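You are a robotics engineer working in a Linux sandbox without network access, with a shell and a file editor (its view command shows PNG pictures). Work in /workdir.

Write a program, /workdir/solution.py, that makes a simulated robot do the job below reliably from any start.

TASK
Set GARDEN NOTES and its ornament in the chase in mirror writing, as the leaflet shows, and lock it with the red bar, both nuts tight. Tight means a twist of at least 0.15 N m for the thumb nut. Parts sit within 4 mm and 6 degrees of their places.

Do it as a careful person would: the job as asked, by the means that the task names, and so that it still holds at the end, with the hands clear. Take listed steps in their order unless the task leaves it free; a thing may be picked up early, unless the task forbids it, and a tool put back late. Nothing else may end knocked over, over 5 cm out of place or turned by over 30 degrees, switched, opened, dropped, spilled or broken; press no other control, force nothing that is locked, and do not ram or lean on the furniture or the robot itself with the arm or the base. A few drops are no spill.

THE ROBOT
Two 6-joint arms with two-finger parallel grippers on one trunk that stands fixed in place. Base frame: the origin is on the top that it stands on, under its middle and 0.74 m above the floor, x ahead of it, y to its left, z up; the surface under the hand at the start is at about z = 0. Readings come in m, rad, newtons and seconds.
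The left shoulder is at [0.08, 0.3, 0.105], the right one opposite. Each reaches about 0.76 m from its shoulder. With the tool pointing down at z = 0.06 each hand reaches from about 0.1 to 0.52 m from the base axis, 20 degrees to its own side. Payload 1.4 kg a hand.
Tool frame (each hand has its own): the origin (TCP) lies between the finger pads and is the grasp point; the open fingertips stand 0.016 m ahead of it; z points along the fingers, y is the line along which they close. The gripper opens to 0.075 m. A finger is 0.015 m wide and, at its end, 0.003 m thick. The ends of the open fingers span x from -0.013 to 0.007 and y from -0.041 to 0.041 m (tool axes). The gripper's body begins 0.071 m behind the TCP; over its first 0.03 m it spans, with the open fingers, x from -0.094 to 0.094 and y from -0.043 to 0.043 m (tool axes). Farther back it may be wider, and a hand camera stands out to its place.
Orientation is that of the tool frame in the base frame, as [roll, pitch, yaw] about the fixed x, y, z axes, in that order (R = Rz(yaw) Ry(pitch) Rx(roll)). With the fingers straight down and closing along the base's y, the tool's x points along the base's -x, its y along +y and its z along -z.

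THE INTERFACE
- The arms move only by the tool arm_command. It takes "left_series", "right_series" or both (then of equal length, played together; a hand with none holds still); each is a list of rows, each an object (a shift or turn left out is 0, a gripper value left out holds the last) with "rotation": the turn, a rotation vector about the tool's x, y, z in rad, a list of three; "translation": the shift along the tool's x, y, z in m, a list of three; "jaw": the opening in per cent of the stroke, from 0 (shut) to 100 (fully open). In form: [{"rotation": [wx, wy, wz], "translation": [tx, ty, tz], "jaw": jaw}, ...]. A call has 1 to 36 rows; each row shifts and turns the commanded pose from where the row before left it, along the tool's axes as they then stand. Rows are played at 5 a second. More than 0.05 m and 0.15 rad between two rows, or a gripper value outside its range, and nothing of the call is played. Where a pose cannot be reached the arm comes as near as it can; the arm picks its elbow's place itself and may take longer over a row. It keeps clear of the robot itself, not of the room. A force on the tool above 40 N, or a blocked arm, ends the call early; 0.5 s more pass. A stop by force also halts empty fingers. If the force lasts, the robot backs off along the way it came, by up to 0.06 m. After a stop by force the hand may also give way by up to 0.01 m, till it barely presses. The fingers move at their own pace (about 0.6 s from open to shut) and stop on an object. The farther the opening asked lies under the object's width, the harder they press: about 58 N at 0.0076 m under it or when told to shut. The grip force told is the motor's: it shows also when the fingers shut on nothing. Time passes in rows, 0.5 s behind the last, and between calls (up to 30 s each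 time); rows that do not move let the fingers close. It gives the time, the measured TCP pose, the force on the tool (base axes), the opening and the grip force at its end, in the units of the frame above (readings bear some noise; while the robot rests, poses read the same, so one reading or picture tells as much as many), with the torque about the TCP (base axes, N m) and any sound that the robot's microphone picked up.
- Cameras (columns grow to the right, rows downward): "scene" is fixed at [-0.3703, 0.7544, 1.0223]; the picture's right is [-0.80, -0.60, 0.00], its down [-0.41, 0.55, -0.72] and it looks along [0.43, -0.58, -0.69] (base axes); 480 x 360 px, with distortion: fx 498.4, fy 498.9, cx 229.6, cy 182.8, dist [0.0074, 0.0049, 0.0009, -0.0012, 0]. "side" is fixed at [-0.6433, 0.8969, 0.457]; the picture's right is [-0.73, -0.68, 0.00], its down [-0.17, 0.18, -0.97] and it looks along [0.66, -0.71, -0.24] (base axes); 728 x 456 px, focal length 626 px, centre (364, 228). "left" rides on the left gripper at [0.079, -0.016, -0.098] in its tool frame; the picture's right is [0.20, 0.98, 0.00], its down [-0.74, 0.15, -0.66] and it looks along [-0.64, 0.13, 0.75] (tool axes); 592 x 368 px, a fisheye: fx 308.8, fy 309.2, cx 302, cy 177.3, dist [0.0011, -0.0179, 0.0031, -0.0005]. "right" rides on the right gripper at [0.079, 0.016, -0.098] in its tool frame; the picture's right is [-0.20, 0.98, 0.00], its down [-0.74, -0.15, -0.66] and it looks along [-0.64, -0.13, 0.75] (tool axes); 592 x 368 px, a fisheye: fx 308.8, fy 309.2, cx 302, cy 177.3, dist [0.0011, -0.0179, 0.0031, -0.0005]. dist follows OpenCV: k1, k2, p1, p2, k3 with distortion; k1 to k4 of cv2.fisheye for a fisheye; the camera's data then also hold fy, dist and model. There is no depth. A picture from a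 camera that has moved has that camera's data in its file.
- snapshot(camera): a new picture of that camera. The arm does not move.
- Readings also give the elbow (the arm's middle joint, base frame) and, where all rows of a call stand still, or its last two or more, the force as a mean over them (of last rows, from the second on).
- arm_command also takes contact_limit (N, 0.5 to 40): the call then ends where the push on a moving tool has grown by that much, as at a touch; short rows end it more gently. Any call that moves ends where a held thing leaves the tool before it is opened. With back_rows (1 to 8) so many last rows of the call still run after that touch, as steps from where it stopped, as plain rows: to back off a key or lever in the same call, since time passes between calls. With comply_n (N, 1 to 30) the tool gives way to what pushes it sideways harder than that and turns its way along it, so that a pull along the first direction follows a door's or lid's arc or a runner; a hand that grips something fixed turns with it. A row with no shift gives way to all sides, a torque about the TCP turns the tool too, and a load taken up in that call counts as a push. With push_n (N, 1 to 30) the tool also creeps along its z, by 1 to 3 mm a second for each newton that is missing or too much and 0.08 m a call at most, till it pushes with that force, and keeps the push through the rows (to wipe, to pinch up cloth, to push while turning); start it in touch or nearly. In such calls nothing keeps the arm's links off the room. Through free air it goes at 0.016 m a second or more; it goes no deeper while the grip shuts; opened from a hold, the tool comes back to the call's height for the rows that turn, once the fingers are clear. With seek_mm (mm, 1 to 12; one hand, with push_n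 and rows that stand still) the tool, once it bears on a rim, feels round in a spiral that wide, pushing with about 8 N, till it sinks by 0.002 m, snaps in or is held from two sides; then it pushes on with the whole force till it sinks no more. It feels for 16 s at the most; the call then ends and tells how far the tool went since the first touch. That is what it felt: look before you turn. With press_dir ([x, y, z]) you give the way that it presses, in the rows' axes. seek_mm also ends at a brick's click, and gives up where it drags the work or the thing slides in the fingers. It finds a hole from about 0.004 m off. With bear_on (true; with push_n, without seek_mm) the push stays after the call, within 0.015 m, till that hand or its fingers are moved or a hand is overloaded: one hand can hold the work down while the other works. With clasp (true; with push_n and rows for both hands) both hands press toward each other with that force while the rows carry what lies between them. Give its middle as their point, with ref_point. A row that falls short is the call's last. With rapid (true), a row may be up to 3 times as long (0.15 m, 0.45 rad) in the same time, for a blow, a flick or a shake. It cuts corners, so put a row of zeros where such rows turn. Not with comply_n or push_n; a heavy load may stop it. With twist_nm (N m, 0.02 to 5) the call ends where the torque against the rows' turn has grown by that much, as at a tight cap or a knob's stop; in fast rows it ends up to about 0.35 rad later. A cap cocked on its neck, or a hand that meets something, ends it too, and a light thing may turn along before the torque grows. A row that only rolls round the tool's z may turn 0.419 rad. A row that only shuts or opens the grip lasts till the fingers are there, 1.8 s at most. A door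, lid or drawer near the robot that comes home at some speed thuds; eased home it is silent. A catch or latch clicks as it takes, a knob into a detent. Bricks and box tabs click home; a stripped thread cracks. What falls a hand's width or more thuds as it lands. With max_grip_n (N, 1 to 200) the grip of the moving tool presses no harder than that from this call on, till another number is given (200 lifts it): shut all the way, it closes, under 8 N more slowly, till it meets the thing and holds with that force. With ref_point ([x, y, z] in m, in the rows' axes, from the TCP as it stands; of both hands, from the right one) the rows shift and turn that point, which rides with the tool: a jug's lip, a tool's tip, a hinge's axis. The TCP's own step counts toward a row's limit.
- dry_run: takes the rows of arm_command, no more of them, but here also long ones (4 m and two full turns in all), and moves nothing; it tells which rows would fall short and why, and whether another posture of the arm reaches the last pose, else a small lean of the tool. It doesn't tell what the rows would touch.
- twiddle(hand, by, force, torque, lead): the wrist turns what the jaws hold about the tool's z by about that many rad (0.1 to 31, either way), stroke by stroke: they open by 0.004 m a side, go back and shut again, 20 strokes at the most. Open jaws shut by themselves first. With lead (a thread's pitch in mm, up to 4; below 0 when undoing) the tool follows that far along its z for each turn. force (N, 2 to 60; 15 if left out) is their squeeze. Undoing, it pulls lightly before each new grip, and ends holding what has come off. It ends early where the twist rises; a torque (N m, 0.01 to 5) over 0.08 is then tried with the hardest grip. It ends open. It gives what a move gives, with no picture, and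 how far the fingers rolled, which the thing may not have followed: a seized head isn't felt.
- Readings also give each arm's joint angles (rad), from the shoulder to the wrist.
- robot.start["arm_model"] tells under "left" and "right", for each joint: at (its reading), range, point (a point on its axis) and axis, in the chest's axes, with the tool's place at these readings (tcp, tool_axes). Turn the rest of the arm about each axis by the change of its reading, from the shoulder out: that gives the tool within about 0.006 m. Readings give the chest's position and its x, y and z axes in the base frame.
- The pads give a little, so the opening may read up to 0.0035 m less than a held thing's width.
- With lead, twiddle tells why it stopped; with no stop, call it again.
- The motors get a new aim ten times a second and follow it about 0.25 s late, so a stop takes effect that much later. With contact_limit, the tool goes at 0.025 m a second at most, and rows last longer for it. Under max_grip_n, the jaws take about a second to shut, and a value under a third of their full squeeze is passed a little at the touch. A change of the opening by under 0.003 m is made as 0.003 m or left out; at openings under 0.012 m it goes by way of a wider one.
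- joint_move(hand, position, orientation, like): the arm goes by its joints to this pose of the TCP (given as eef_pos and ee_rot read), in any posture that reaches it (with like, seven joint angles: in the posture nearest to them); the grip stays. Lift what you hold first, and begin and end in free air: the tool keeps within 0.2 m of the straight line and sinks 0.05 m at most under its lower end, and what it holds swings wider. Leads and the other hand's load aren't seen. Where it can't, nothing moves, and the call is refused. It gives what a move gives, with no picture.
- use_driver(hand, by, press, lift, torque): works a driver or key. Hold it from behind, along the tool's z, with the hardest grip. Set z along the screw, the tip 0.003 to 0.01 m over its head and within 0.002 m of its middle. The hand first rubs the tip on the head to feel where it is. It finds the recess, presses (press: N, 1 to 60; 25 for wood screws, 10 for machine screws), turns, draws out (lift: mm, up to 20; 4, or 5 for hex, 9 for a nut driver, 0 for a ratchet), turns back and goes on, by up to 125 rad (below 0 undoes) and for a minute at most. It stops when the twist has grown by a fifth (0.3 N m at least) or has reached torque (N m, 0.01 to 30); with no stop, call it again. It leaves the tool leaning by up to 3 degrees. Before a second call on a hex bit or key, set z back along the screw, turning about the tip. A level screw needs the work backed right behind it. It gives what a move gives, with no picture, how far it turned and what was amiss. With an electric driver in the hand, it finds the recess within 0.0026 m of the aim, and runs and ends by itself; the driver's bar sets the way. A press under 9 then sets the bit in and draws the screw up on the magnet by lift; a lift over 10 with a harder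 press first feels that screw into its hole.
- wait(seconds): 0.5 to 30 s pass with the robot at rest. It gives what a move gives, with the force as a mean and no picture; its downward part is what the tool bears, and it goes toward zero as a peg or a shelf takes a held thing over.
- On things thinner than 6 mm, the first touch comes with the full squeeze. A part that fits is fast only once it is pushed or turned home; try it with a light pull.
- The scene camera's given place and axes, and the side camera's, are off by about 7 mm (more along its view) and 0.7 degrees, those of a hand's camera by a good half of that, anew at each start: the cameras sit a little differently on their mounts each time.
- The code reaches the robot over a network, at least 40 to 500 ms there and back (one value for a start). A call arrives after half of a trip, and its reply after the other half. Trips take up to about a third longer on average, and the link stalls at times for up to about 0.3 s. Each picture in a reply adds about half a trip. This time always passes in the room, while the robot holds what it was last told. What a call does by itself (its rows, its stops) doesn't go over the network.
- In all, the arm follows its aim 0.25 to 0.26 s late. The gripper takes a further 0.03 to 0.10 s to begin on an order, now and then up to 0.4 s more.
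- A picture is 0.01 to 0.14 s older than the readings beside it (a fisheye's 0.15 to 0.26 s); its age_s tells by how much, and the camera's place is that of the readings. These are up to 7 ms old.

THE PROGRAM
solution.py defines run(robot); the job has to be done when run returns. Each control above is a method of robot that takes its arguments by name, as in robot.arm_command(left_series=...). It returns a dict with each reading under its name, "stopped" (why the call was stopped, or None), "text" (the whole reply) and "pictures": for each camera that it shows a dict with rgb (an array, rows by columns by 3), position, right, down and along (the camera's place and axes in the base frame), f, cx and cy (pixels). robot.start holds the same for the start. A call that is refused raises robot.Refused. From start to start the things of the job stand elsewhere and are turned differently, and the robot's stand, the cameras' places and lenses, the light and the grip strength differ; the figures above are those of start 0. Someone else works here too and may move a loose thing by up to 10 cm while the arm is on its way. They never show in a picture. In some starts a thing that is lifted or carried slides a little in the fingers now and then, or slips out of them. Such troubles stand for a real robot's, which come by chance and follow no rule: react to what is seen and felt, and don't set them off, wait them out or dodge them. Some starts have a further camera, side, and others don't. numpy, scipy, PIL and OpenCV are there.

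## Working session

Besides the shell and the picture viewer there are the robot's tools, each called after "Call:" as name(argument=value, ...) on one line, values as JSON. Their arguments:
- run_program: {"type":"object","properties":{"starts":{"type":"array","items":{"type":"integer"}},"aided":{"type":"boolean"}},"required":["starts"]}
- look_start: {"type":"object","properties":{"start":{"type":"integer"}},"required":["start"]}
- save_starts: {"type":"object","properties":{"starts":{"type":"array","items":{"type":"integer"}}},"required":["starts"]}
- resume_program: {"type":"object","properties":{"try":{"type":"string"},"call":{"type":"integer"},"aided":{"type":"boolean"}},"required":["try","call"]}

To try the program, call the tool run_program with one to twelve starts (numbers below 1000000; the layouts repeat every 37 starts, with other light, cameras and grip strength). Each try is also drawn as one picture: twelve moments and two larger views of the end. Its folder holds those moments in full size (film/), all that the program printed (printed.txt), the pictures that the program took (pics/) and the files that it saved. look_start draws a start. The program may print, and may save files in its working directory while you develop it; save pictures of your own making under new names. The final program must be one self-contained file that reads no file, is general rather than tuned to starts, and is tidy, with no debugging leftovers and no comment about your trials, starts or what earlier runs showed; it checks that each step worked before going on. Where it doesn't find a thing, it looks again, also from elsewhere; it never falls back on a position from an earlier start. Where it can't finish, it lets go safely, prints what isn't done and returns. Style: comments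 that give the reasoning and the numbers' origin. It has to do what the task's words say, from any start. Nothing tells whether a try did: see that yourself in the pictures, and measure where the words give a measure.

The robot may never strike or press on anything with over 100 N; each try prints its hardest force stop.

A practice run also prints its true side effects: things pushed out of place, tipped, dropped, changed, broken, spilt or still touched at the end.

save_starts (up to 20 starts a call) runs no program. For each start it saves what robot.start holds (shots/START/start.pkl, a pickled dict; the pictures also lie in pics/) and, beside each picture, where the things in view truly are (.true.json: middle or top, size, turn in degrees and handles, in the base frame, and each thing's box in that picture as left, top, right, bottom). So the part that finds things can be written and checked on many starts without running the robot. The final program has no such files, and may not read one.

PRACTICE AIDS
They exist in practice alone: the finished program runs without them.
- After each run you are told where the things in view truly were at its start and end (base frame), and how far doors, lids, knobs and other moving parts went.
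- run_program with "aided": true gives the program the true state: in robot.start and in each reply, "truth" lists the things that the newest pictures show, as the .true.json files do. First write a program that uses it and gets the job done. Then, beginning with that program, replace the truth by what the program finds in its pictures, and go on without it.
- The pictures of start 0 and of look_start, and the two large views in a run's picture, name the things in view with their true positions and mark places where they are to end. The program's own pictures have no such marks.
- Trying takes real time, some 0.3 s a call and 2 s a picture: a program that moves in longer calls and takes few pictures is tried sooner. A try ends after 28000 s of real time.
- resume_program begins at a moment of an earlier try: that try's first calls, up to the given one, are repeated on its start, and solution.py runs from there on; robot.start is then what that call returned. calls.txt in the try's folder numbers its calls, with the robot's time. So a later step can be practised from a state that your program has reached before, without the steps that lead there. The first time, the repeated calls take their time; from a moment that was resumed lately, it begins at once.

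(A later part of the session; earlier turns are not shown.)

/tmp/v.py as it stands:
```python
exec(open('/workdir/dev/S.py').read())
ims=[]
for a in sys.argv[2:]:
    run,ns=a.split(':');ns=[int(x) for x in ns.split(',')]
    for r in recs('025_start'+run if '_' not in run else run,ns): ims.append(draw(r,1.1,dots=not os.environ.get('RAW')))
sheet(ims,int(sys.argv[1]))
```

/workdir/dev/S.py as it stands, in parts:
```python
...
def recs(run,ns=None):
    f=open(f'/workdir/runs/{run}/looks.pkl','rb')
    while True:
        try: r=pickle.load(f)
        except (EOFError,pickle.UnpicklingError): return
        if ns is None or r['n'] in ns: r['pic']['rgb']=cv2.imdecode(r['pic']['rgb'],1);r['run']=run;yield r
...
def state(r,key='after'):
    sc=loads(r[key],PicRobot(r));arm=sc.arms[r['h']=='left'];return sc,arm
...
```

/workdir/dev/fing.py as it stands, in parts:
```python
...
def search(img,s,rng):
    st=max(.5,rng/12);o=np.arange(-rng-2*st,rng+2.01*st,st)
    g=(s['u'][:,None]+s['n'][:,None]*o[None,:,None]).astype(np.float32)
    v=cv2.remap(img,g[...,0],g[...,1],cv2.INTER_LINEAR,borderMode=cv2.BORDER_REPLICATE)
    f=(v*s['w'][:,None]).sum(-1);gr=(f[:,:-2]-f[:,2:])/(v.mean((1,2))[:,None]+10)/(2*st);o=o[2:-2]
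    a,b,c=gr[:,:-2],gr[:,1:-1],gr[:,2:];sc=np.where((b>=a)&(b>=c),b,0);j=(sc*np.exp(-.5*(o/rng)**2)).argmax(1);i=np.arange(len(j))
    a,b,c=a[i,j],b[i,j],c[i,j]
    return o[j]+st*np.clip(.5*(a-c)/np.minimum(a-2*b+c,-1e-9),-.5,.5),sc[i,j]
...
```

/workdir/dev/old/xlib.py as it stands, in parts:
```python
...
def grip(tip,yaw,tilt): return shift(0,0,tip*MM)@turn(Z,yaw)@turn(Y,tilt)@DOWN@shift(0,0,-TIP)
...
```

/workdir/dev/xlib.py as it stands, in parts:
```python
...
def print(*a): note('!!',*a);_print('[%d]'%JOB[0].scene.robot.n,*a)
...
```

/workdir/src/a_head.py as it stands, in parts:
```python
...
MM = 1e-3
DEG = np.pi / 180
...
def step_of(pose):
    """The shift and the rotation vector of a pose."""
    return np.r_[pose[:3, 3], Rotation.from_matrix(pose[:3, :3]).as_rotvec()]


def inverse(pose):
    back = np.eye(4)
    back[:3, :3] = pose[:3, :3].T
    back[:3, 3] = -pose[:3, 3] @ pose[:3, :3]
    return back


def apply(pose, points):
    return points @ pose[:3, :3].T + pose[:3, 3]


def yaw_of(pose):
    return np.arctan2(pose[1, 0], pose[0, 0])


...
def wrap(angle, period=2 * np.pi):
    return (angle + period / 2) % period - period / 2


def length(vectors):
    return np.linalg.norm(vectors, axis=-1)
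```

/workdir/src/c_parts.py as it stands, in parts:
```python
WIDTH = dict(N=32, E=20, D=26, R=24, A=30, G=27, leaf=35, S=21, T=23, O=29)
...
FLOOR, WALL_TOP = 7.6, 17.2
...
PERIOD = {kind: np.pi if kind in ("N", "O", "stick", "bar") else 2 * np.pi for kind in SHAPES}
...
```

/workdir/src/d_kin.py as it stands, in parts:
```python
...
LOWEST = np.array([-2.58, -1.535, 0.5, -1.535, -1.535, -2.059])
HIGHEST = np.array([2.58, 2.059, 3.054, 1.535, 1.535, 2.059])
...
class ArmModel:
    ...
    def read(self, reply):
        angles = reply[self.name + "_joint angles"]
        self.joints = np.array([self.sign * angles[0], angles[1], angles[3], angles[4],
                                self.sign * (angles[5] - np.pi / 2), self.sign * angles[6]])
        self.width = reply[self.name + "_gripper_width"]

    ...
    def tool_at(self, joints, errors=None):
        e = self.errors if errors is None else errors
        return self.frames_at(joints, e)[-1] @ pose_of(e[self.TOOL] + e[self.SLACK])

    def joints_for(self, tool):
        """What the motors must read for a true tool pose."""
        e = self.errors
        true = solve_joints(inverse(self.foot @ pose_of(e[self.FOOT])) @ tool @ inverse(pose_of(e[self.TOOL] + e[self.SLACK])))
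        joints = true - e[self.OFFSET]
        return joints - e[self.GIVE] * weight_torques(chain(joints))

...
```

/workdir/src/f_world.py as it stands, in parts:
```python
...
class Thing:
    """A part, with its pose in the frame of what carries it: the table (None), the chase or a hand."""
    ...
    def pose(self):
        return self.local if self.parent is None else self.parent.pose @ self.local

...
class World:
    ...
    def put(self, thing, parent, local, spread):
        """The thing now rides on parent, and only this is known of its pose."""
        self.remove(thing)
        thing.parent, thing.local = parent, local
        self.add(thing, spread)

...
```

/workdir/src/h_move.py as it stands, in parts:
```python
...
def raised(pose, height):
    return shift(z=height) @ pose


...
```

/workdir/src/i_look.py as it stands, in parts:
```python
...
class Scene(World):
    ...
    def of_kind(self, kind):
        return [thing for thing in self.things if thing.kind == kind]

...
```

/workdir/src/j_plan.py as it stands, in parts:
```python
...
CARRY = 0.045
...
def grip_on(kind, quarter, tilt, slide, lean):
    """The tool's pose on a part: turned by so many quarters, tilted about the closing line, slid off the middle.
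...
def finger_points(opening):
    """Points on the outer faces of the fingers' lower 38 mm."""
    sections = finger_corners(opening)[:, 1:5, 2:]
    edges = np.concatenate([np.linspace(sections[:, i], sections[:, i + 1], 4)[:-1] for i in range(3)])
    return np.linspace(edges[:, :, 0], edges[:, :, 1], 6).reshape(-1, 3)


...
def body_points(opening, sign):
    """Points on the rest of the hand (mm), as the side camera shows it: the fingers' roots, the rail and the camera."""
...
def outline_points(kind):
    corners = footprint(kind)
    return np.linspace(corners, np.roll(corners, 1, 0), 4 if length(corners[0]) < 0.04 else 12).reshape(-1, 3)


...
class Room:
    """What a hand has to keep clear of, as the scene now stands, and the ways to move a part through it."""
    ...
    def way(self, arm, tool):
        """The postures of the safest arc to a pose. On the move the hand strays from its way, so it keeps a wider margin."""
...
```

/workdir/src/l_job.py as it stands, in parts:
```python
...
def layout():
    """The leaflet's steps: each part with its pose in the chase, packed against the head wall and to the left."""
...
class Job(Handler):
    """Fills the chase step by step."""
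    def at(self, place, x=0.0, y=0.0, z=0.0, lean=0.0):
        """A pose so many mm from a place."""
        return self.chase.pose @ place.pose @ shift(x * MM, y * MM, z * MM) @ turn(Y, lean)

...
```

View /tmp/m1.png

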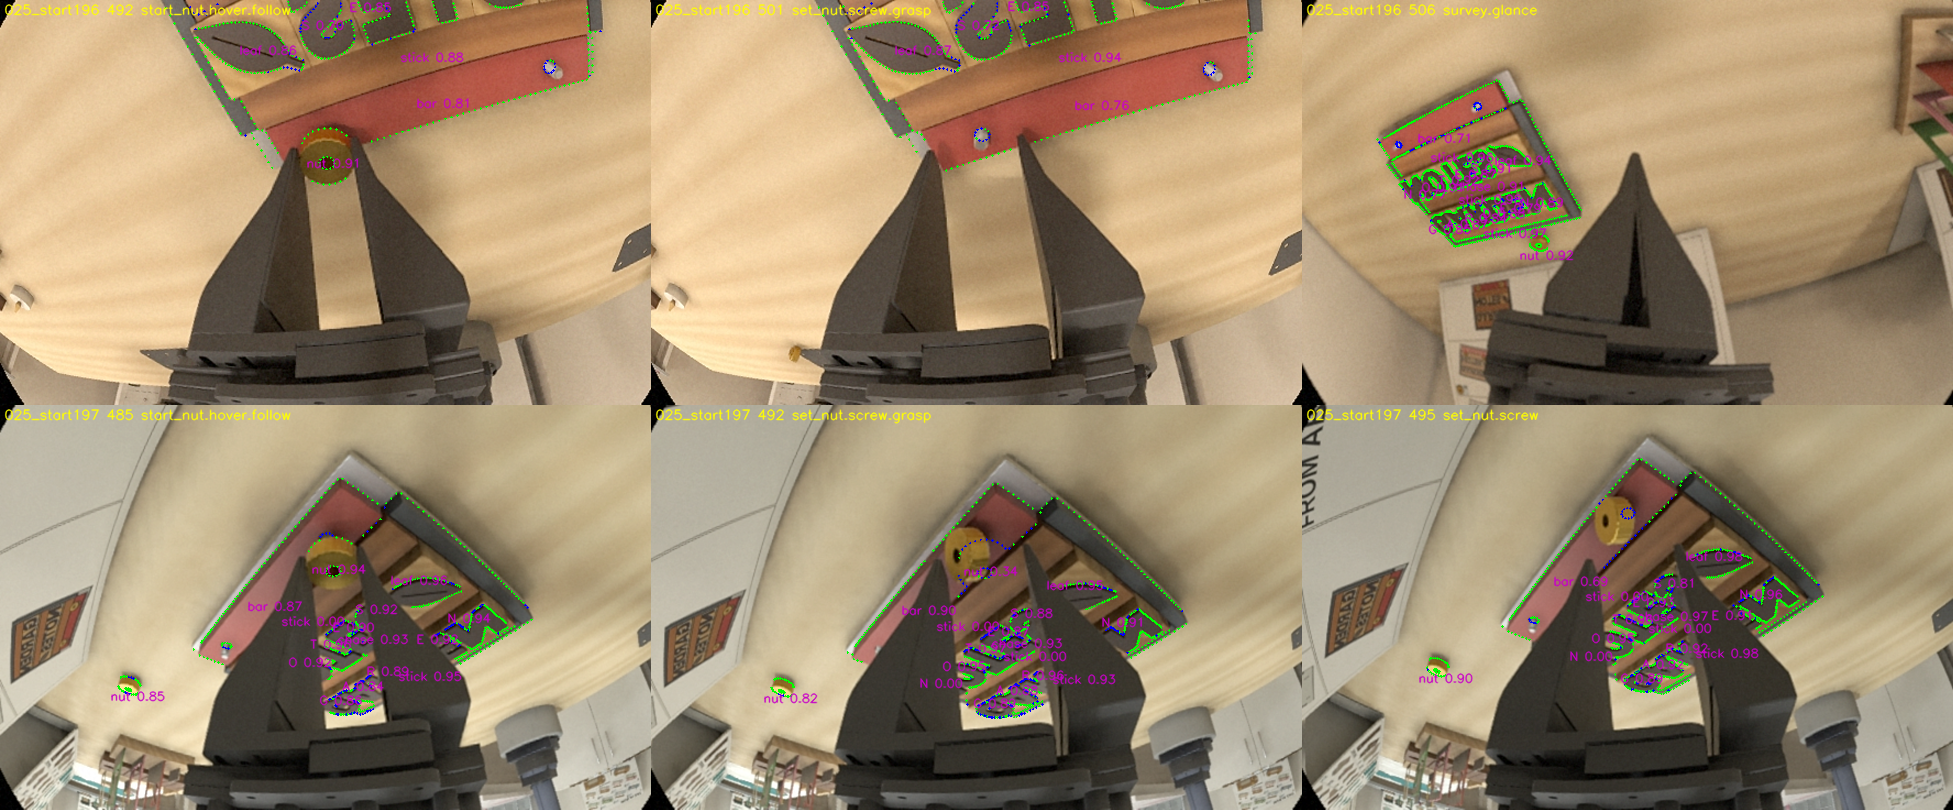

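```bash
cd /workdir; cat > dev/nutfirst.py <<'E'
import sys,re,glob
for d in sorted(x for p in sys.argv[1:] for x in glob.glob(f'/workdir/runs/{p}*')):
    try: L=open(d+'/log.txt').read().split('\n')
    except: continue
    for i,l in enumerate(L):
        if 'start_nut.shake' in l:
            g=lambda l:(re.findall(r'[HT]\[([^\]]*)\]',l) or ['-'])[0].split()[:3]
            F=lambda l:(re.findall(r'F \[([^\]]*)\]',l) or ['- - -'])[0].split()[2]
            o=[d.split('/')[-1][:3]+'_'+d.split('start')[1],l.split()[0],l.split()[2],'shake',*g(l),'F'+F(l)];tw=0
            for m in L[i+1:i+40]:
                if 'start_nut.shake' in m or 'hover' in m: o.append('AGAIN');break
                if re.search(r'set_nut.start_nut  ',m): o+=['| seek',*g(m),'F'+F(m)]
                if 'screw.twist' in m and 'reset' not in m:
                    tw+=1;o+=['| tw',*(g(m) if tw==1 else g(m)[2:]),'F'+F(m)]
                    if tw==3: break
                if 'LOOK' in m and tw==1: o.append(''.join(re.findall(r' nut:\S+|LOST nut',m)) or 'ok')
                if m.startswith('!!'): o.append('FAIL');break
            print(' '.join(o))
E
python3 dev/nutfirst.py 024 025
```

```text
024_149 569 l shake -0.7 0.4 5.7 F-2 | tw -0.7 0.5 26.8 F3 ok | tw 27.6 F3 | tw 27.5 F4
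024_149 640 r shake -1. 0.5 9. F-1 | seek 0.1 -0.8 4.7 F5 | tw -1.6 -0.6 26. F2 ok | tw 27.1 F3 | tw 25.5 F1
024_151 575 r shake -0.9 0.7 9. F2 | seek -1.2 -1.6 4.2 F7 | tw -0.6 -1.2 25.6 F2 ok | tw 26.8 F1 | tw 25.7 F2
024_151 655 l shake 0.2 -1.9 5.9 F1 | tw -0.3 -0. 28.1 F4 ok | tw 25.7 F2 | tw 25.8 F4
024_152 529 l shake -0.3 -0.9 7.6 F0 | tw -0.5 0.1 28.1 F-1 ok | tw 28.7 F3 | tw 27.2 F2
024_152 611 l shake 1.1 2.6 9.3 F6 | seek -0.4 -0.6 5.3 F5 | tw 2.4 1.4 26.8 F1 ok | tw 28. F1 | tw 26. F3
024_154 534 l shake 0.3 -2. 8.9 F1 | seek 1.3 -2. 4.6 F6 | tw 0.9 1.4 26.2 F4 ok | tw 25.3 F0 | tw 25.2 F2
024_154 608 r shake 1.5 1.6 8.1 F1 | seek -0.7 -2.1 2.7 F8 | tw - F- FAIL
024_155 508 l shake -0.6 -2. 9.4 F4 | seek 2.7 -2.8 5.2 F3 | tw 0.2 -0.1 26.6 F4 ok | tw 26.4 F1 | tw 26.3 F3
024_155 600 r shake 2.6 -1.5 8.2 F6 | seek 1.8 0.7 4.1 F6 | tw -0.9 1.3 26.2 F3 ok | tw 25. F2 | tw 25.8 F6
024_158 558 l shake -0.6 -1.7 9.6 F5 | seek 2.4 -2.4 5.5 F6 | tw 0.9 0.1 27. F2 ok | tw 25.7 F2 | tw 25.8 F2
024_158 634 r shake 0.9 0.3 6.5 F-5 | tw -0.8 0.3 28.5 F1 ok | tw 26.5 F3 | tw 25.2 F0
024_164 595 r shake 0.1 -0.1 5.6 F0 | tw -1.4 0.4 26.8 F4 ok | tw 25.5 F4 | tw 24.5 F2
024_164 668 r shake -0.8 -0.3 6.7 F-1 | tw -0.2 -0.5 28.3 F2 ok | tw 27. F1 | tw 27.1 F4
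024_166 558 r shake 1.5 -1.5 8.9 F1 | seek 0.3 0.1 3.6 F6 | tw - F- FAIL
024_166 682 r shake -1.3 -1.5 6.1 F2 | tw 2. 3.8 29.4 F3 ok | tw 29. F0 | tw 27.4 F0
024_170 516 r shake -0. -1.6 8.9 F6 | seek 1.1 -0.5 8.6 F7 AGAIN
024_170 529 r shake 2.2 -3.1 8. F8 | seek 2.6 -2.5 8.7 F6 AGAIN
024_170 543 r shake 2.2 -3.2 8.4 F7 | seek 1.3 -3. 8.4 F5 AGAIN
024_170 556 r shake 2.6 -2.8 8.4 F11 | seek 0.3 0.2 5. F3 | tw 1.3 -0.7 27.1 F0 ok | tw 25.6 F3 | tw 24.5 F0
024_170 664 r shake 0.6 -1.9 9.6 F16 | seek 0.9 -0.3 6.7 F7 | tw -1.6 0.7 26.8 F5 ok | tw 26.8 F2 | tw 25.3 F0
024_183 735 r shake -0. -0.6 7.2 F0 | tw 0.6 0.2 26.6 F-6 ok | tw 26.5 F0 | tw 26.6 F2
024_183 804 r shake 0.9 -0.1 8. F3 | seek 0.1 -3. 4.1 F8 | tw -0.5 -1.9 26.4 F3 ok | tw 25.5 F6 | tw 24.2 F1
025_185 508 r shake -0.5 -0.6 6.5 F0 | tw -2.4 -2.3 26.5 F2 ok | tw 27.8 F2 | tw 28.9 F6
025_185 594 r shake 3.7 -1.5 8.5 F5 | seek 3.2 -0.8 9. F8 AGAIN
025_185 605 r shake 1. 0.3 6.1 F-3 | tw -0.5 -0.7 26.5 F4 ok | tw 26.1 F5 | tw 25.5 F2
025_187 502 l shake 0.5 -0.8 6.3 F-2 | tw -1.1 1.5 28.2 F4 ok | tw 27. F3 | tw 26.6 F2
025_187 582 l shake -0.2 -1. 6.7 F1 | tw -1.1 2.5 29.1 F2 ok | tw 27.3 F4 | tw 25.8 F4
025_190 489 r shake 0.3 0.7 8.8 F4 | seek 0.1 -0.5 4. F6 | tw 0. -1.5 26.4 F2 ok | tw 25. F-1 | tw 25.5 F3
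025_190 563 l shake 1.3 0.4 9.8 F4 | seek -2.4 -0. 4.8 F11 | tw -2. 1.7 27.3 F3 ok | tw 27.5 F2 | tw 25. F1
025_193 486 r shake 1.2 -1.5 9.3 F11 | seek 0.2 0.9 5.1 F0 | tw -1.5 -1.1 26.9 F2 ok | tw 25.9 F1 | tw 25.4 F2
025_193 563 r shake 2.9 0.8 8.6 F4 | seek 0.7 0.2 7.7 F9 AGAIN
025_193 575 r shake 0.2 0.4 8.1 F0 | seek 1.2 1.4 4.5 F6 | tw 3. -0.6 26.7 F0 ok | tw 27.1 F0 | tw 26.4 F3
025_194 464 r shake 0.1 1.6 9. F-1 | seek 1.9 -0. 3.6 F5 | tw -2.3 -1.8 25. F3 ok | tw 25.8 F3 | tw 24.8 F0
025_194 539 r shake 0.7 0.1 7.4 F0 | tw -1. -0.3 26.2 F1 ok | tw 27.9 F5 | tw 26.7 F6
025_196 496 r shake -0.5 0. 7. F0 | tw -0.9 -3.5 31.5 F6 LOST nut FAIL
025_196 571 l shake 0.5 -0.7 6. F1 | tw -0.6 -1. 25.9 F7 ok | tw 26.4 F4 | tw 24.9 F2
025_197 487 r shake 0.5 -0.3 7.7 F-1 | tw 3.2 -1.5 31.6 F5  nut:28/0.34 FAIL
025_197 565 r shake 0.8 0.5 6.1 F-2 | tw 2.8 0.7 26.9 F1 ok | tw 25.9 F0 | tw 27.7 F2
025_198 446 l shake 0.8 0.2 7.9 F2 | tw -0.8 1.3 31.7 F4  nut:33/0.36 FAIL
025_198 566 r shake 0.4 1.6 8.9 F0 | seek 0. 0.1 4.1 F3 | tw -0. -0.9 26. F4 ok | tw 24.6 F2 | tw 25.5 F2
025_198 673 r shake -0.6 0.4 7.1 F0 | tw -3.3 -1.4 28.8 F0 LOST nut FAIL
025_199 518 r shake -0.3 0.3 8. F5 | seek 0.6 -0.6 3.5 F2 | tw -0.2 0.2 26. F3 ok | tw 26.7 F3 | tw 27.4 F4
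025_199 618 l shake 0.3 -0.3 6.2 F2 | tw -0.4 1.7 30.3 F1 ok | tw 28.3 F4 | tw 26.2 F4
025_200 410 r shake 1.2 -0.2 6. F1 | tw -1.3 -0.2 26.3 F1 ok | tw 26.5 F1 | tw 26.5 F3
025_200 501 r shake 1.1 -0.5 6.9 F1 | tw 2.2 -0.9 26.8 F2 ok | tw 26.9 F4 | tw 25.3 F4
025_202 534 l shake 0.3 -1.3 5.8 F1 | tw -0.7 0.7 27.1 F3 ok | tw 26.2 F2 | tw 26. F4
025_202 610 r shake 1. -0. 7.1 F1 | tw 0.3 0.1 28.4 F0 ok | tw 26.8 F2 | tw 25.9 F2
```

```bash
cd /workdir; for d in runs/024_start{170,149,155} runs/025_start{185,193,190}; do grep -h -i "seek\|felt\|first touch\|sank" $d/texts.txt | cut -c1-330 | sed "s/^/${d: -3} /"; done; grep -B14 -A2 "^678 LOOK" runs/025_start198/log.txt | cut -c1-160; python3 /tmp/v.py 3 198:670,671,672,678,451,441,442,443,444
```

```text
170 the right tool went since the first touch: [0.0004, -0.0003, -0.0001]
170 the right tool went since the first touch: [0.0002, -0.0003, 0.0]
170 the right tool went since the first touch: [0.0002, 0.0002, -0.0001]
170 the right tool went since the first touch: [0.0024, 0.0024, -0.0036]
170 the right tool went since the first touch: [0.0018, -0.0012, -0.0035]
149 the right tool went since the first touch: [0.0001, -0.0002, -0.0011]
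155 the left tool went since the first touch: [-0.0002, -0.0028, -0.0041]
155 the right tool went since the first touch: [0.0023, 0.0007, -0.0042]
185 the right tool went since the first touch: [0.0005, 0.0003, 0.0]
193 the right tool went since the first touch: [0.0013, 0.0016, -0.0042]
193 the right tool went since the first touch: [-0.0004, 0.0005, -0.0002]
193 the right tool went since the first touch: [0.0004, 0.0, -0.0014]
190 the right tool went since the first touch: [-0.0013, 0.0009, -0.0045]
190 the left tool went since the first touch: [-0.0011, 0.0021, -0.0038]
664 1657 r start_nut.carry.travel  H[   0.9   -1.2   34.2    0.1   -0.6 -110.7] lag [ -4  -7   6  -8   0 -15] F [1 1 0] M-0.02 w21.6 
665 1660 r hover.settle.shake  H[   0.4   -0.7   12.1    0.1   -0.1 -110.2] lag [-4 -1  2 -2 -1 -7] F [ 0  0 -1] M-0.01 w21.6 
666 LOOK r start_nut.hover.follow 19 chase:29/0.81 stick:22/0.59 stick:13/0.58 nut*:29/0.52 held[ 0.5  0.2  1.2 -0.   0.   0. ]  
667 1663 r hover.settle.shake  H[  -0.5    0.8   12.9   -0.     0.2 -110.1] lag [-2 -1  5 -1 -1 -5] F [-1 -1  0] M-0.02 w21.6 
668 LOOK r start_nut.hover.follow 19 chase:27/0.83 stick:13/0.57 nut*:28/0.65 held[-1.9  0.2  2.4 -0.1  5.  -0. ]  
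669 1666 r hover.settle.shake  H[   0.5   -0.8   11.5    0.1   -0.2 -109.9] lag [-3 -1  0 -1 -1 -3] F [ 0 -1  0] M0.00 w21.6 
670 1669 r hover.settle.shake  H[   0.4   -0.7   11.2    0.1   -0.1 -109.9] lag [-3 -1 -2  1 -1 -3] F [1 1 1] M0.03 w21.6 
671 1672 r hover.settle.shake  H[   0.2   -0.4   13.1    0.     0.1 -110.2] lag [-3  3 -1 -1 -2 -6] F [0 0 0] M-0.02 w21.6 
672 1674 r hover.settle.shake  H[  -0.6   -0.2   12.4   -0.1    0.1 -110.2] lag [-4  1  1  0  0 -7] F [-1 -1  0] M-0.02 w21.6 
673 1677 r set_nut.start_nut.shake  H[  -0.6    0.4    7.1    0.     0.1 -109.9] lag [-3  0  3 -1 -1 -4] F [-1 -1  0] M-0.01 w21.6 
674 1684 r set_nut.screw.twist  T[-3.3 -1.4 28.8] lag [-3 -5  2  3  5 17] F [1 1 0] M0.02 w21.6 
675 1685 r set_nut.screw  T[-2.7 -1.3 28.9] lag [-3 -2 -1  3  3  5] F [2 1 0] M0.04 w33.5 
676 1692 r set_nut.screw  T[ 1.8 -2.3 28.8] lag [ -3   0  -1  -5   6 -41] F [1 2 0] M0.00 w33.5 
677 1695 r grasp.settle.shake  T[ 0.4 -1.1 27.5] lag [-2  1 -4  1  3 -8] F [-2 -2  0] M-0.04 w33.5 
678 LOOK r set_nut.screw.grasp 18 chase:32/0.76  LOST nut 
!! nut: the nut is not seen on its stud
679 1697 r free_hand.rise  T[-0.7 -0.9 54.5] lag [ -2  -2 -11  15   1  -4] F [ 0  0 -2] M0.03 w33.5 
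```

View /tmp/m1.png

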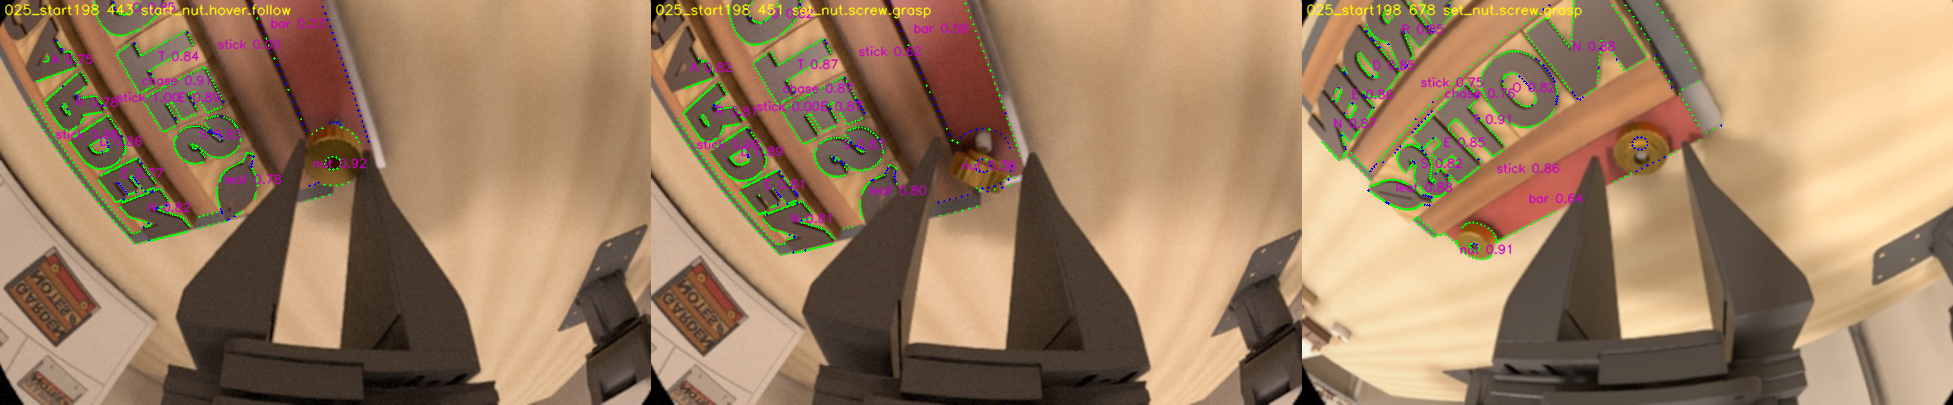

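```bash
cd /workdir; sed -n '/DONE 2 E/,/^!! stick/p' runs/025_start204/log.txt | grep "LOOK\|TAKE\|DONE\|STOP" | cut -c1-150; cat > /tmp/t9.py <<'E'
exec(open('/workdir/dev/S.py').read())
for r in recs('025_start204',range(80,230)):
    sc,a=state(r)
    for t in sc.fixed:
        if t.kind=='E' and t.shown: print(r['n'],step_of(inverse(layout()[2].pose)@t.local)[[0,1,5]]*[1e3,1e3,57],t.shown,'%.2f'%t.support,end=' | ')
E
python3 /tmp/t9.py
```

```text
DONE 2 E [ 0.  -0.9  0.   0.   0.  -0.2] 93/0.92
TAKE D right 0 32  cost 4.5 [486.7  51.7] 
119 LOOK r take.take.confirm 19 chase:81/0.82   
121 LOOK r take.take.confirm 19 chase:81/0.83   
133 LOOK r set_block.hover.follow 19 chase:139/0.96 E:111/0.16 D*:104/0.87 held[-0.5 -0.   0.6  0.1 -0.3 -0. ]  
141 LOOK r set_block.release 19 chase:137/0.96 E:94/0.41   
DONE 3 D [-0.4  0.2  0.1 -0.  -0.   0.2] 129/0.86
TAKE R right 2 -24  cost 1.7 [ 503.6 -109.1] 
144 LOOK r take.take.confirm 19 chase:68/0.96   
154 LOOK r set_block.hover.follow 19 chase:110/0.93 D:13/0.14 R*:35/0.85 held[ 0.4 -0.  -0.2  0.1 -0.3 -0.1]  
161 LOOK r set_block.release 19 chase:107/0.93 E:57/0.35   
DONE 4 R [-0.1 -0.4  0.1  0.   0.  -0.1] 100/0.83
TAKE A right 2 0  cost 0.2 [ 213.6 -122.1] 
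164 LOOK r take.take.confirm 19 chase:33/0.91   
174 LOOK r set_block.hover.follow 19 chase:136/0.93 E:50/0.50 A*:69/0.88 held[ 0.2 -0.  -0.1 -0.1  0.2  0.2]  
181 LOOK r set_block.release 19 chase:129/0.92 E:65/0.39   
DONE 5 A [ 0.3 -1.   0.1  0.   0.  -0.3] 99/0.77
TAKE G right 2 8  cost 0.4 [ 444. -309.] 
184 LOOK r take.take.confirm 19 chase:74/0.88   
194 LOOK r set_block.hover.follow 19 chase:138/0.94 E:60/0.37 G*:101/0.84 held[-0.6 -0.1  0.2  0.3  0.3 -0.1]  
205 LOOK r set_block.release 19 chase:142/0.93 E:70/0.51   
DONE 6 G [ 0.5 -0.8  0.1  0.  -0.  -0.2] 146/0.88
TAKE stick left 0 -32  cost 5.9 [506.4 164.1] 
210 LOOK l take.take.confirm 19    
218 LOOK l bring.carry.follow 19 chase:112/0.89 stick*:46/0.97 held[ 0.1  0.4  0.1 -0.  -0.4 -0.1]  
223 LOOK l lay_stick.hover.follow 19 chase:110/0.91 leaf:14/0.55 S:92/0.59 E:44/0.52 stick*:46/0.98 held[ 0.   0.5  0.   0.1 -0.4 -0.1]  
224 527 l set_stick.lay_stick.lower  H[ 5.5 -7.8 21.2 -0.1 -5.4 -0.2] lag [ -1  16  29 -43  -6  -2] F [-3  4 -1] M-0.01 w19.7 STOP stopped in row 6 (l
226 530 l set_stick.lay_stick.lower  H[ 7.4 -7.9 17.1 -0.2 -5.8 -0.4] lag [  1  10  20 -24 -14   1] F [-1  1  0] M-0.02 w19.7 STOP stopped in row 4 (l
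119 [ 0.2 -0.5 -0.2] 79 0.95 | 121 [ 0.3 -0.5 -0.1] 79 0.96 | 133 [ 0.3 -0.5 -0.1] 111 0.16 | 141 [ 0.3 -0.5 -0.1] 94 0.41 | 144 [ 0.3 -0.5 -0.1] 9 0.80 | 161 [ 0.3 -0.5 -0.1] 57 0.35 | 174 [ 0.3 -0.5 -0.1] 50 0.50 | 181 [ 0.3 -0.5 -0.1] 65 0.39 | 194 [ 0.3 -0.5 -0.1] 60 0.37 | 205 [-0.3 -2.  -0.1] 70 0.51 | 218 [-0.9 -1.9  0.1] 47 0.69 | 223 [-0.9 -2.   0.5] 44 0.52 | 
```

```bash
cd /workdir; sed -n '/TAKE D right 0 32/,/^133 LOOK/p' runs/025_start204/log.txt | cut -c1-150;  python3 /tmp/v.py 2 204:121,133,141,205
```

```text
TAKE D right 0 32  cost 4.5 [486.7  51.7] 
116 283 r take.take.travel   lag [ -2  15 -22   7   9 -18] F [-2 -4 -1] M0.02 w45.8 
117 285 r take.take.travel   lag [ -5  -2  -6 -15  -2 -18] F [ 1  1 -1] M-0.07 w45.8 
118 288 r take.take.shake   lag [ -3   3 -14   2  -1  -8] F [2 4 1] M-0.01 w45.8 
119 LOOK r take.take.confirm 19 chase:81/0.82   
120 290 r take.take.shake   lag [-2  4 -9  0 -1 -6] F [1 3 1] M-0.01 w45.8 
121 LOOK r take.take.confirm 19 chase:81/0.83   
122 293 r take.settle.shake   lag [ -1   7 -22   7  -1  -3] F [ 0 -1 -1] M0.01 w45.8 
123 296 r take.settle.shake   lag [-1  2  1  3 -1 -4] F [-2 -4 -1] M-0.06 w45.8 
124 298 r take.settle.shake   lag [-1  2  0 -2 -1 -3] F [1 1 1] M0.01 w45.8 
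125 300 r take.take.lower   lag [ -2   2   9 -17   0  -4] F [0 0 0] M-0.02 w45.8 
126 302 r take.settle.shake   lag [-4 -2  1 -5  0 -3] F [1 3 0] M-0.02 w45.8 
127 305 r take.settle.shake   lag [-3 -1  5 -5  0 -3] F [1 2 0] M0.00 w45.8 
128 306 r fetch.take.take   lag [-3 -3 12 -5  0 -3] F [-2 -3  0] M0.03 w32.9 
129 308 r take.take.rise   lag [-4 -6  2 -4  0 -3] F [3 4 0] M0.00 w32.9 
130 317 r bring.carry.travel  H[ 0.3 -2.2 37.5 14.5 -4.1 53.1] lag [ -3  13 -30  19 -16  17] F [1 0 0] M0.00 w32.9 
131 320 r bring.carry.travel  H[ 6.  -7.  36.1  0.1 -0.4  0.5] lag [-3  1 -2 -6 -7  9] F [2 0 0] M0.04 w32.9 
132 323 r hover.settle.shake  H[ 5.6 -6.3 27.   0.1 -0.3  0.1] lag [-3  4 -8  3 -5 -1] F [ 2 -1 -1] M-0.04 w32.9 
133 LOOK r set_block.hover.follow 19 chase:139/0.96 E:111/0.16 D*:104/0.87 held[-0.5 -0.   0.6  0.1 -0.3 -0. ]  
```

View /tmp/m1.png

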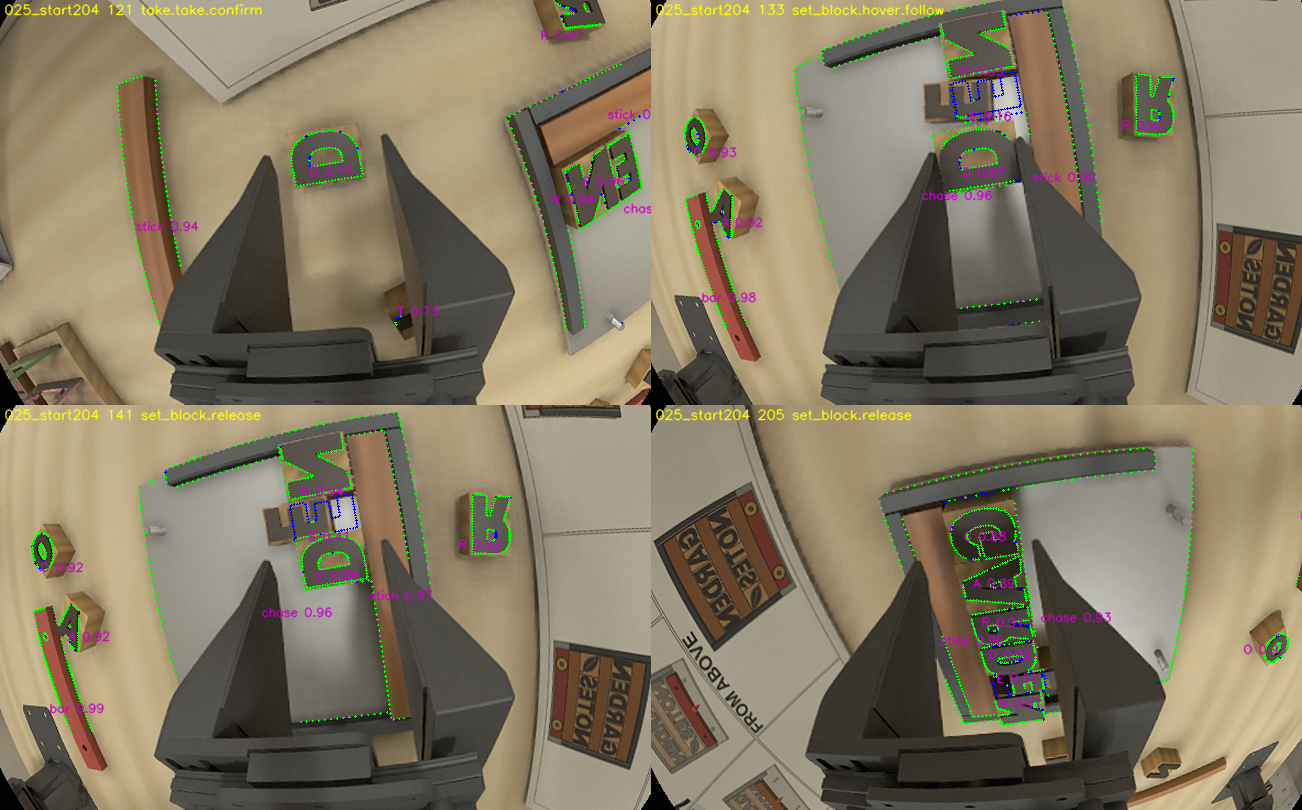

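```bash
cd /workdir; cat > /tmp/t1.py <<'E'
exec(open('/workdir/dev/S.py').read())
np.set_printoptions(precision=2,suppress=True,linewidth=200)
r=next(recs('025_start204',[121]));sc,arm=state(r)
th=sc.of_kind('D')[0];E=[t for t in sc.fixed if t.kind=='E'][0]
job=Job.__new__(Job);job.scene=sc;job.banned=[]
pl=layout()[3];grip=grip_on('D',0,32*DEG,0,0)
g=th.pose@grip.pose
arm.joints=np.clip(arm.joints_for(raised(g,CARRY)),LOWEST,HIGHEST);print(arm.joints,E.pose[:3,3]*1e3)
sc.put(th,arm,inverse(grip.pose),[.001]*6);arm.held,arm.grip=th,grip;arm.width=.033
tool=job.at(pl,5,-5,CARRY/MM-FLOOR)@grip.pose
H=np.vstack([body_points(.033,1),finger_points(.033),apply(th.local,outline_points('D'))])
for q in Room(sc).way(arm,tool):
    P=apply(arm.tool_at(q),H);loc=apply(inverse(E.pose),P);d=np.maximum(np.abs(loc-[0,0,.0116])-[.01,.017,.0116],0);k=length(d).argmin()
    print(q,arm.tool_at(q)[:3,3].round(3)*1e3,'low %.0f toE %.0f'%(P[:,2].min()*1e3,length(d)[k]*1e3),H[k]*1e3)
E
python3 /tmp/t1.py | awk 'NR%2==1'; grep -n "^13[01] \|^129 " runs/025_start204/calls.txt
```

```text
[ 0.89  0.92  0.89  1.18  0.5  -2.01] [416.82 -92.34   7.59]
[ 0.9   1.    0.75  1.39  0.53 -1.74] [463.  32.  76.] low 45 toE 99 [ 1.64 17.   37.91]
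[ 0.9   1.1   0.52  1.51  0.54 -1.47] [462.  30.  81.] low 48 toE 97 [ 1.64 17.   37.91]
[ 0.89  1.09  0.52  1.51  0.51 -1.22] [456.  21.  84.] low 47 toE 89 [ 1.64 17.   37.91]
[ 0.87  1.07  0.52  1.51  0.47 -0.99] [450.  12.  83.] low 45 toE 83 [ 1.64 17.   37.91]
[ 0.84  1.05  0.52  1.51  0.4  -0.79] [446.   5.  85.] low 45 toE 79 [ 1.64 17.   37.91]
[ 0.79  1.03  0.52  1.51  0.33 -0.61] [445.  -4.  86.] low 44 toE 76 [ 1.64 17.   37.91]
[ 0.74  1.01  0.52  1.51  0.25 -0.44] [446. -14.  85.] low 44 toE 70 [ 1.64  5.67 37.91]
[ 0.68  1.    0.52  1.51  0.16 -0.29] [449. -24.  85.] low 45 toE 63 [ 1.64 -5.67 37.91]
[ 0.62  0.99  0.52  1.51  0.08 -0.15] [453. -34.  84.] low 45 toE 56 [  1.64 -17.    37.91]
[ 0.56  1.    0.52  1.51 -0.01 -0.01] [459. -43.  81.] low 43 toE 50 [  1.64 -17.    37.91]
[ 0.49  0.99  0.52  1.51 -0.09  0.13] [465. -54.  83.] low 44 toE 47 [  1.64 -17.    37.91]
[ 0.42  1.    0.52  1.51 -0.17  0.27] [473. -64.  85.] low 44 toE 48 [  1.64 -17.    37.91]
[ 0.36  1.    0.52  1.51 -0.25  0.41] [483. -76.  86.] low 45 toE 52 [  1.64 -17.    37.91]
[ 0.29  0.9   0.76  1.51 -0.33  0.56] [ 455. -100.   84.] low 43 toE 19 [  1.64 -17.    37.91]
[ 0.24  0.81  0.96  1.51 -0.4   0.73] [ 429. -114.   83.] low 45 toE 17 [ 1.64 -5.67 37.91]
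[ 0.19  0.73  1.19  1.51 -0.47  0.91] [ 396. -125.   78.] low 44 toE 17 [ 1.64 17.   37.91]
[ 0.16  0.65  1.37  1.44 -0.52  1.12] [ 385. -129.   76.] low 45 toE 18 [-5.71 17.   33.31]
[ 0.13  0.55  1.52  1.27 -0.56  1.35] [ 396. -129.   76.] low 45 toE 14 [ 1.64 17.   37.91]
[ 0.12  0.45  1.67  1.08 -0.57  1.61] [ 407. -129.   76.] low 45 toE 15 [ 1.64 17.   37.91]
129:129 307.8 s arm_command
130:130 317.2 s arm_command
131:131 320.4 s arm_command
```

```bash
cd /workdir; cat > dev/moved.py <<'E'
exec(open('/workdir/dev/S.py').read())
Thing.votes=0
for run in sorted(x.split('/')[-1] for p in sys.argv[1:] for x in glob.glob(f'/workdir/runs/{p}*')):
    lost=[];lows=[];n=0
    for r in recs(run):
        if r['n']>700: break
        a,_=state(r,'before');b,arm=state(r)
        key=lambda t:(t.kind,)
        for t in a.things:
            if t.sure and t.parent not in a.arms and not any(u.kind==t.kind and length((u.pose-t.pose)[:2,3])<.007 for u in b.things) and 'glance' not in r['tag']: lost.append([r['n'],r['tag'].split('.')[-1],t.kind,t.pose])
        for l in lost:
            if len(l)==4:
                for u in b.things:
                    if u.kind==l[2] and not any(v.kind==u.kind and length((u.pose-v.pose)[:2,3])<.007 for v in a.things): l.append(((u.pose-l[3])[:2,3]*1e3,round(wrap(yaw_of(u.pose)-yaw_of(l[3]),PERIOD[u.kind])/DEG)));break
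        for t in b.fixed:
            if t.kind in WIDTH and t.shown>.45*t.outline:
                n+=1
                if t.support<.55: lows.append('%d%s%.1f/%.2f'%(r['n'],t.kind,t.shown/t.outline,t.support))
    print(run,[(l[0],l[1],l[2],l[4:]) for l in lost],'|',n,' '.join(lows[:9]),flush=True)
E
(python3 dev/moved.py 024 > /tmp/f0.txt & python3 dev/moved.py 025 > /tmp/f1.txt; wait); cat /tmp/f0.txt /tmp/f1.txt | sed 's/array//g; s/[()]//g' | cut -c1-260
```

```text
024_start149 [] | 459 147N0.8/0.52 199E0.5/0.45 199D0.6/0.51 199R0.5/0.47 333G0.5/0.44
024_start151 [] | 334 
024_start152 [] | 295 
024_start154 [41, 'confirm', 'stick', [[-12.1, -81.9], 0], 197, 'release', 'G', [[-2.6, -1.1], 1]] | 358 436leaf0.7/0.38 445leaf1.0/0.54 606D0.6/0.55
024_start155 [] | 333 195N0.6/0.54
024_start158 [] | 339 189N0.6/0.44 189E0.5/0.26
024_start164 [98, 'confirm', 'stick', [[-15.1,  83.8], 2]] | 323 
024_start166 [] | 382 330leaf0.7/0.49 441N0.5/0.55 600G0.5/0.55
024_start170 [] | 324 422E0.5/0.47
024_start183 [] | 192 
025_start185 [] | 314 
025_start187 [] | 344 
025_start190 [] | 286 
025_start193 [] | 287 
025_start194 [115, 'confirm', 'D', [[-20.4, -51.9], 5]] | 281 
025_start196 [274, 'follow', 'bar', [[10., 64.], -2], 501, 'grasp', 'nut', []] | 406 645N0.7/0.53
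025_start197 [47, 'confirm', 'stick', [[-64.8,  27.4], 1], 495, 'screw', 'nut', []] | 348 
025_start198 [129, 'confirm', 'R', [[-39.5,  58. ], -1], 454, 'screw', 'nut', [[ 4.4, 71.1], 0], 678, 'grasp', 'nut', []] | 471 
025_start199 [] | 363 
025_start200 [159, 'confirm', 'N', [[ 62.2, -31.9], 1]] | 320 223E0.5/0.54 262N0.5/0.53
025_start202 [] | 426 
025_start204 [] | 255 133E1.2/0.16 141E1.0/0.41 161E0.6/0.35 174E0.5/0.50 181E0.7/0.39 194E0.6/0.37 205E0.8/0.51 223E0.5/0.52 230R0.7/0.52
```

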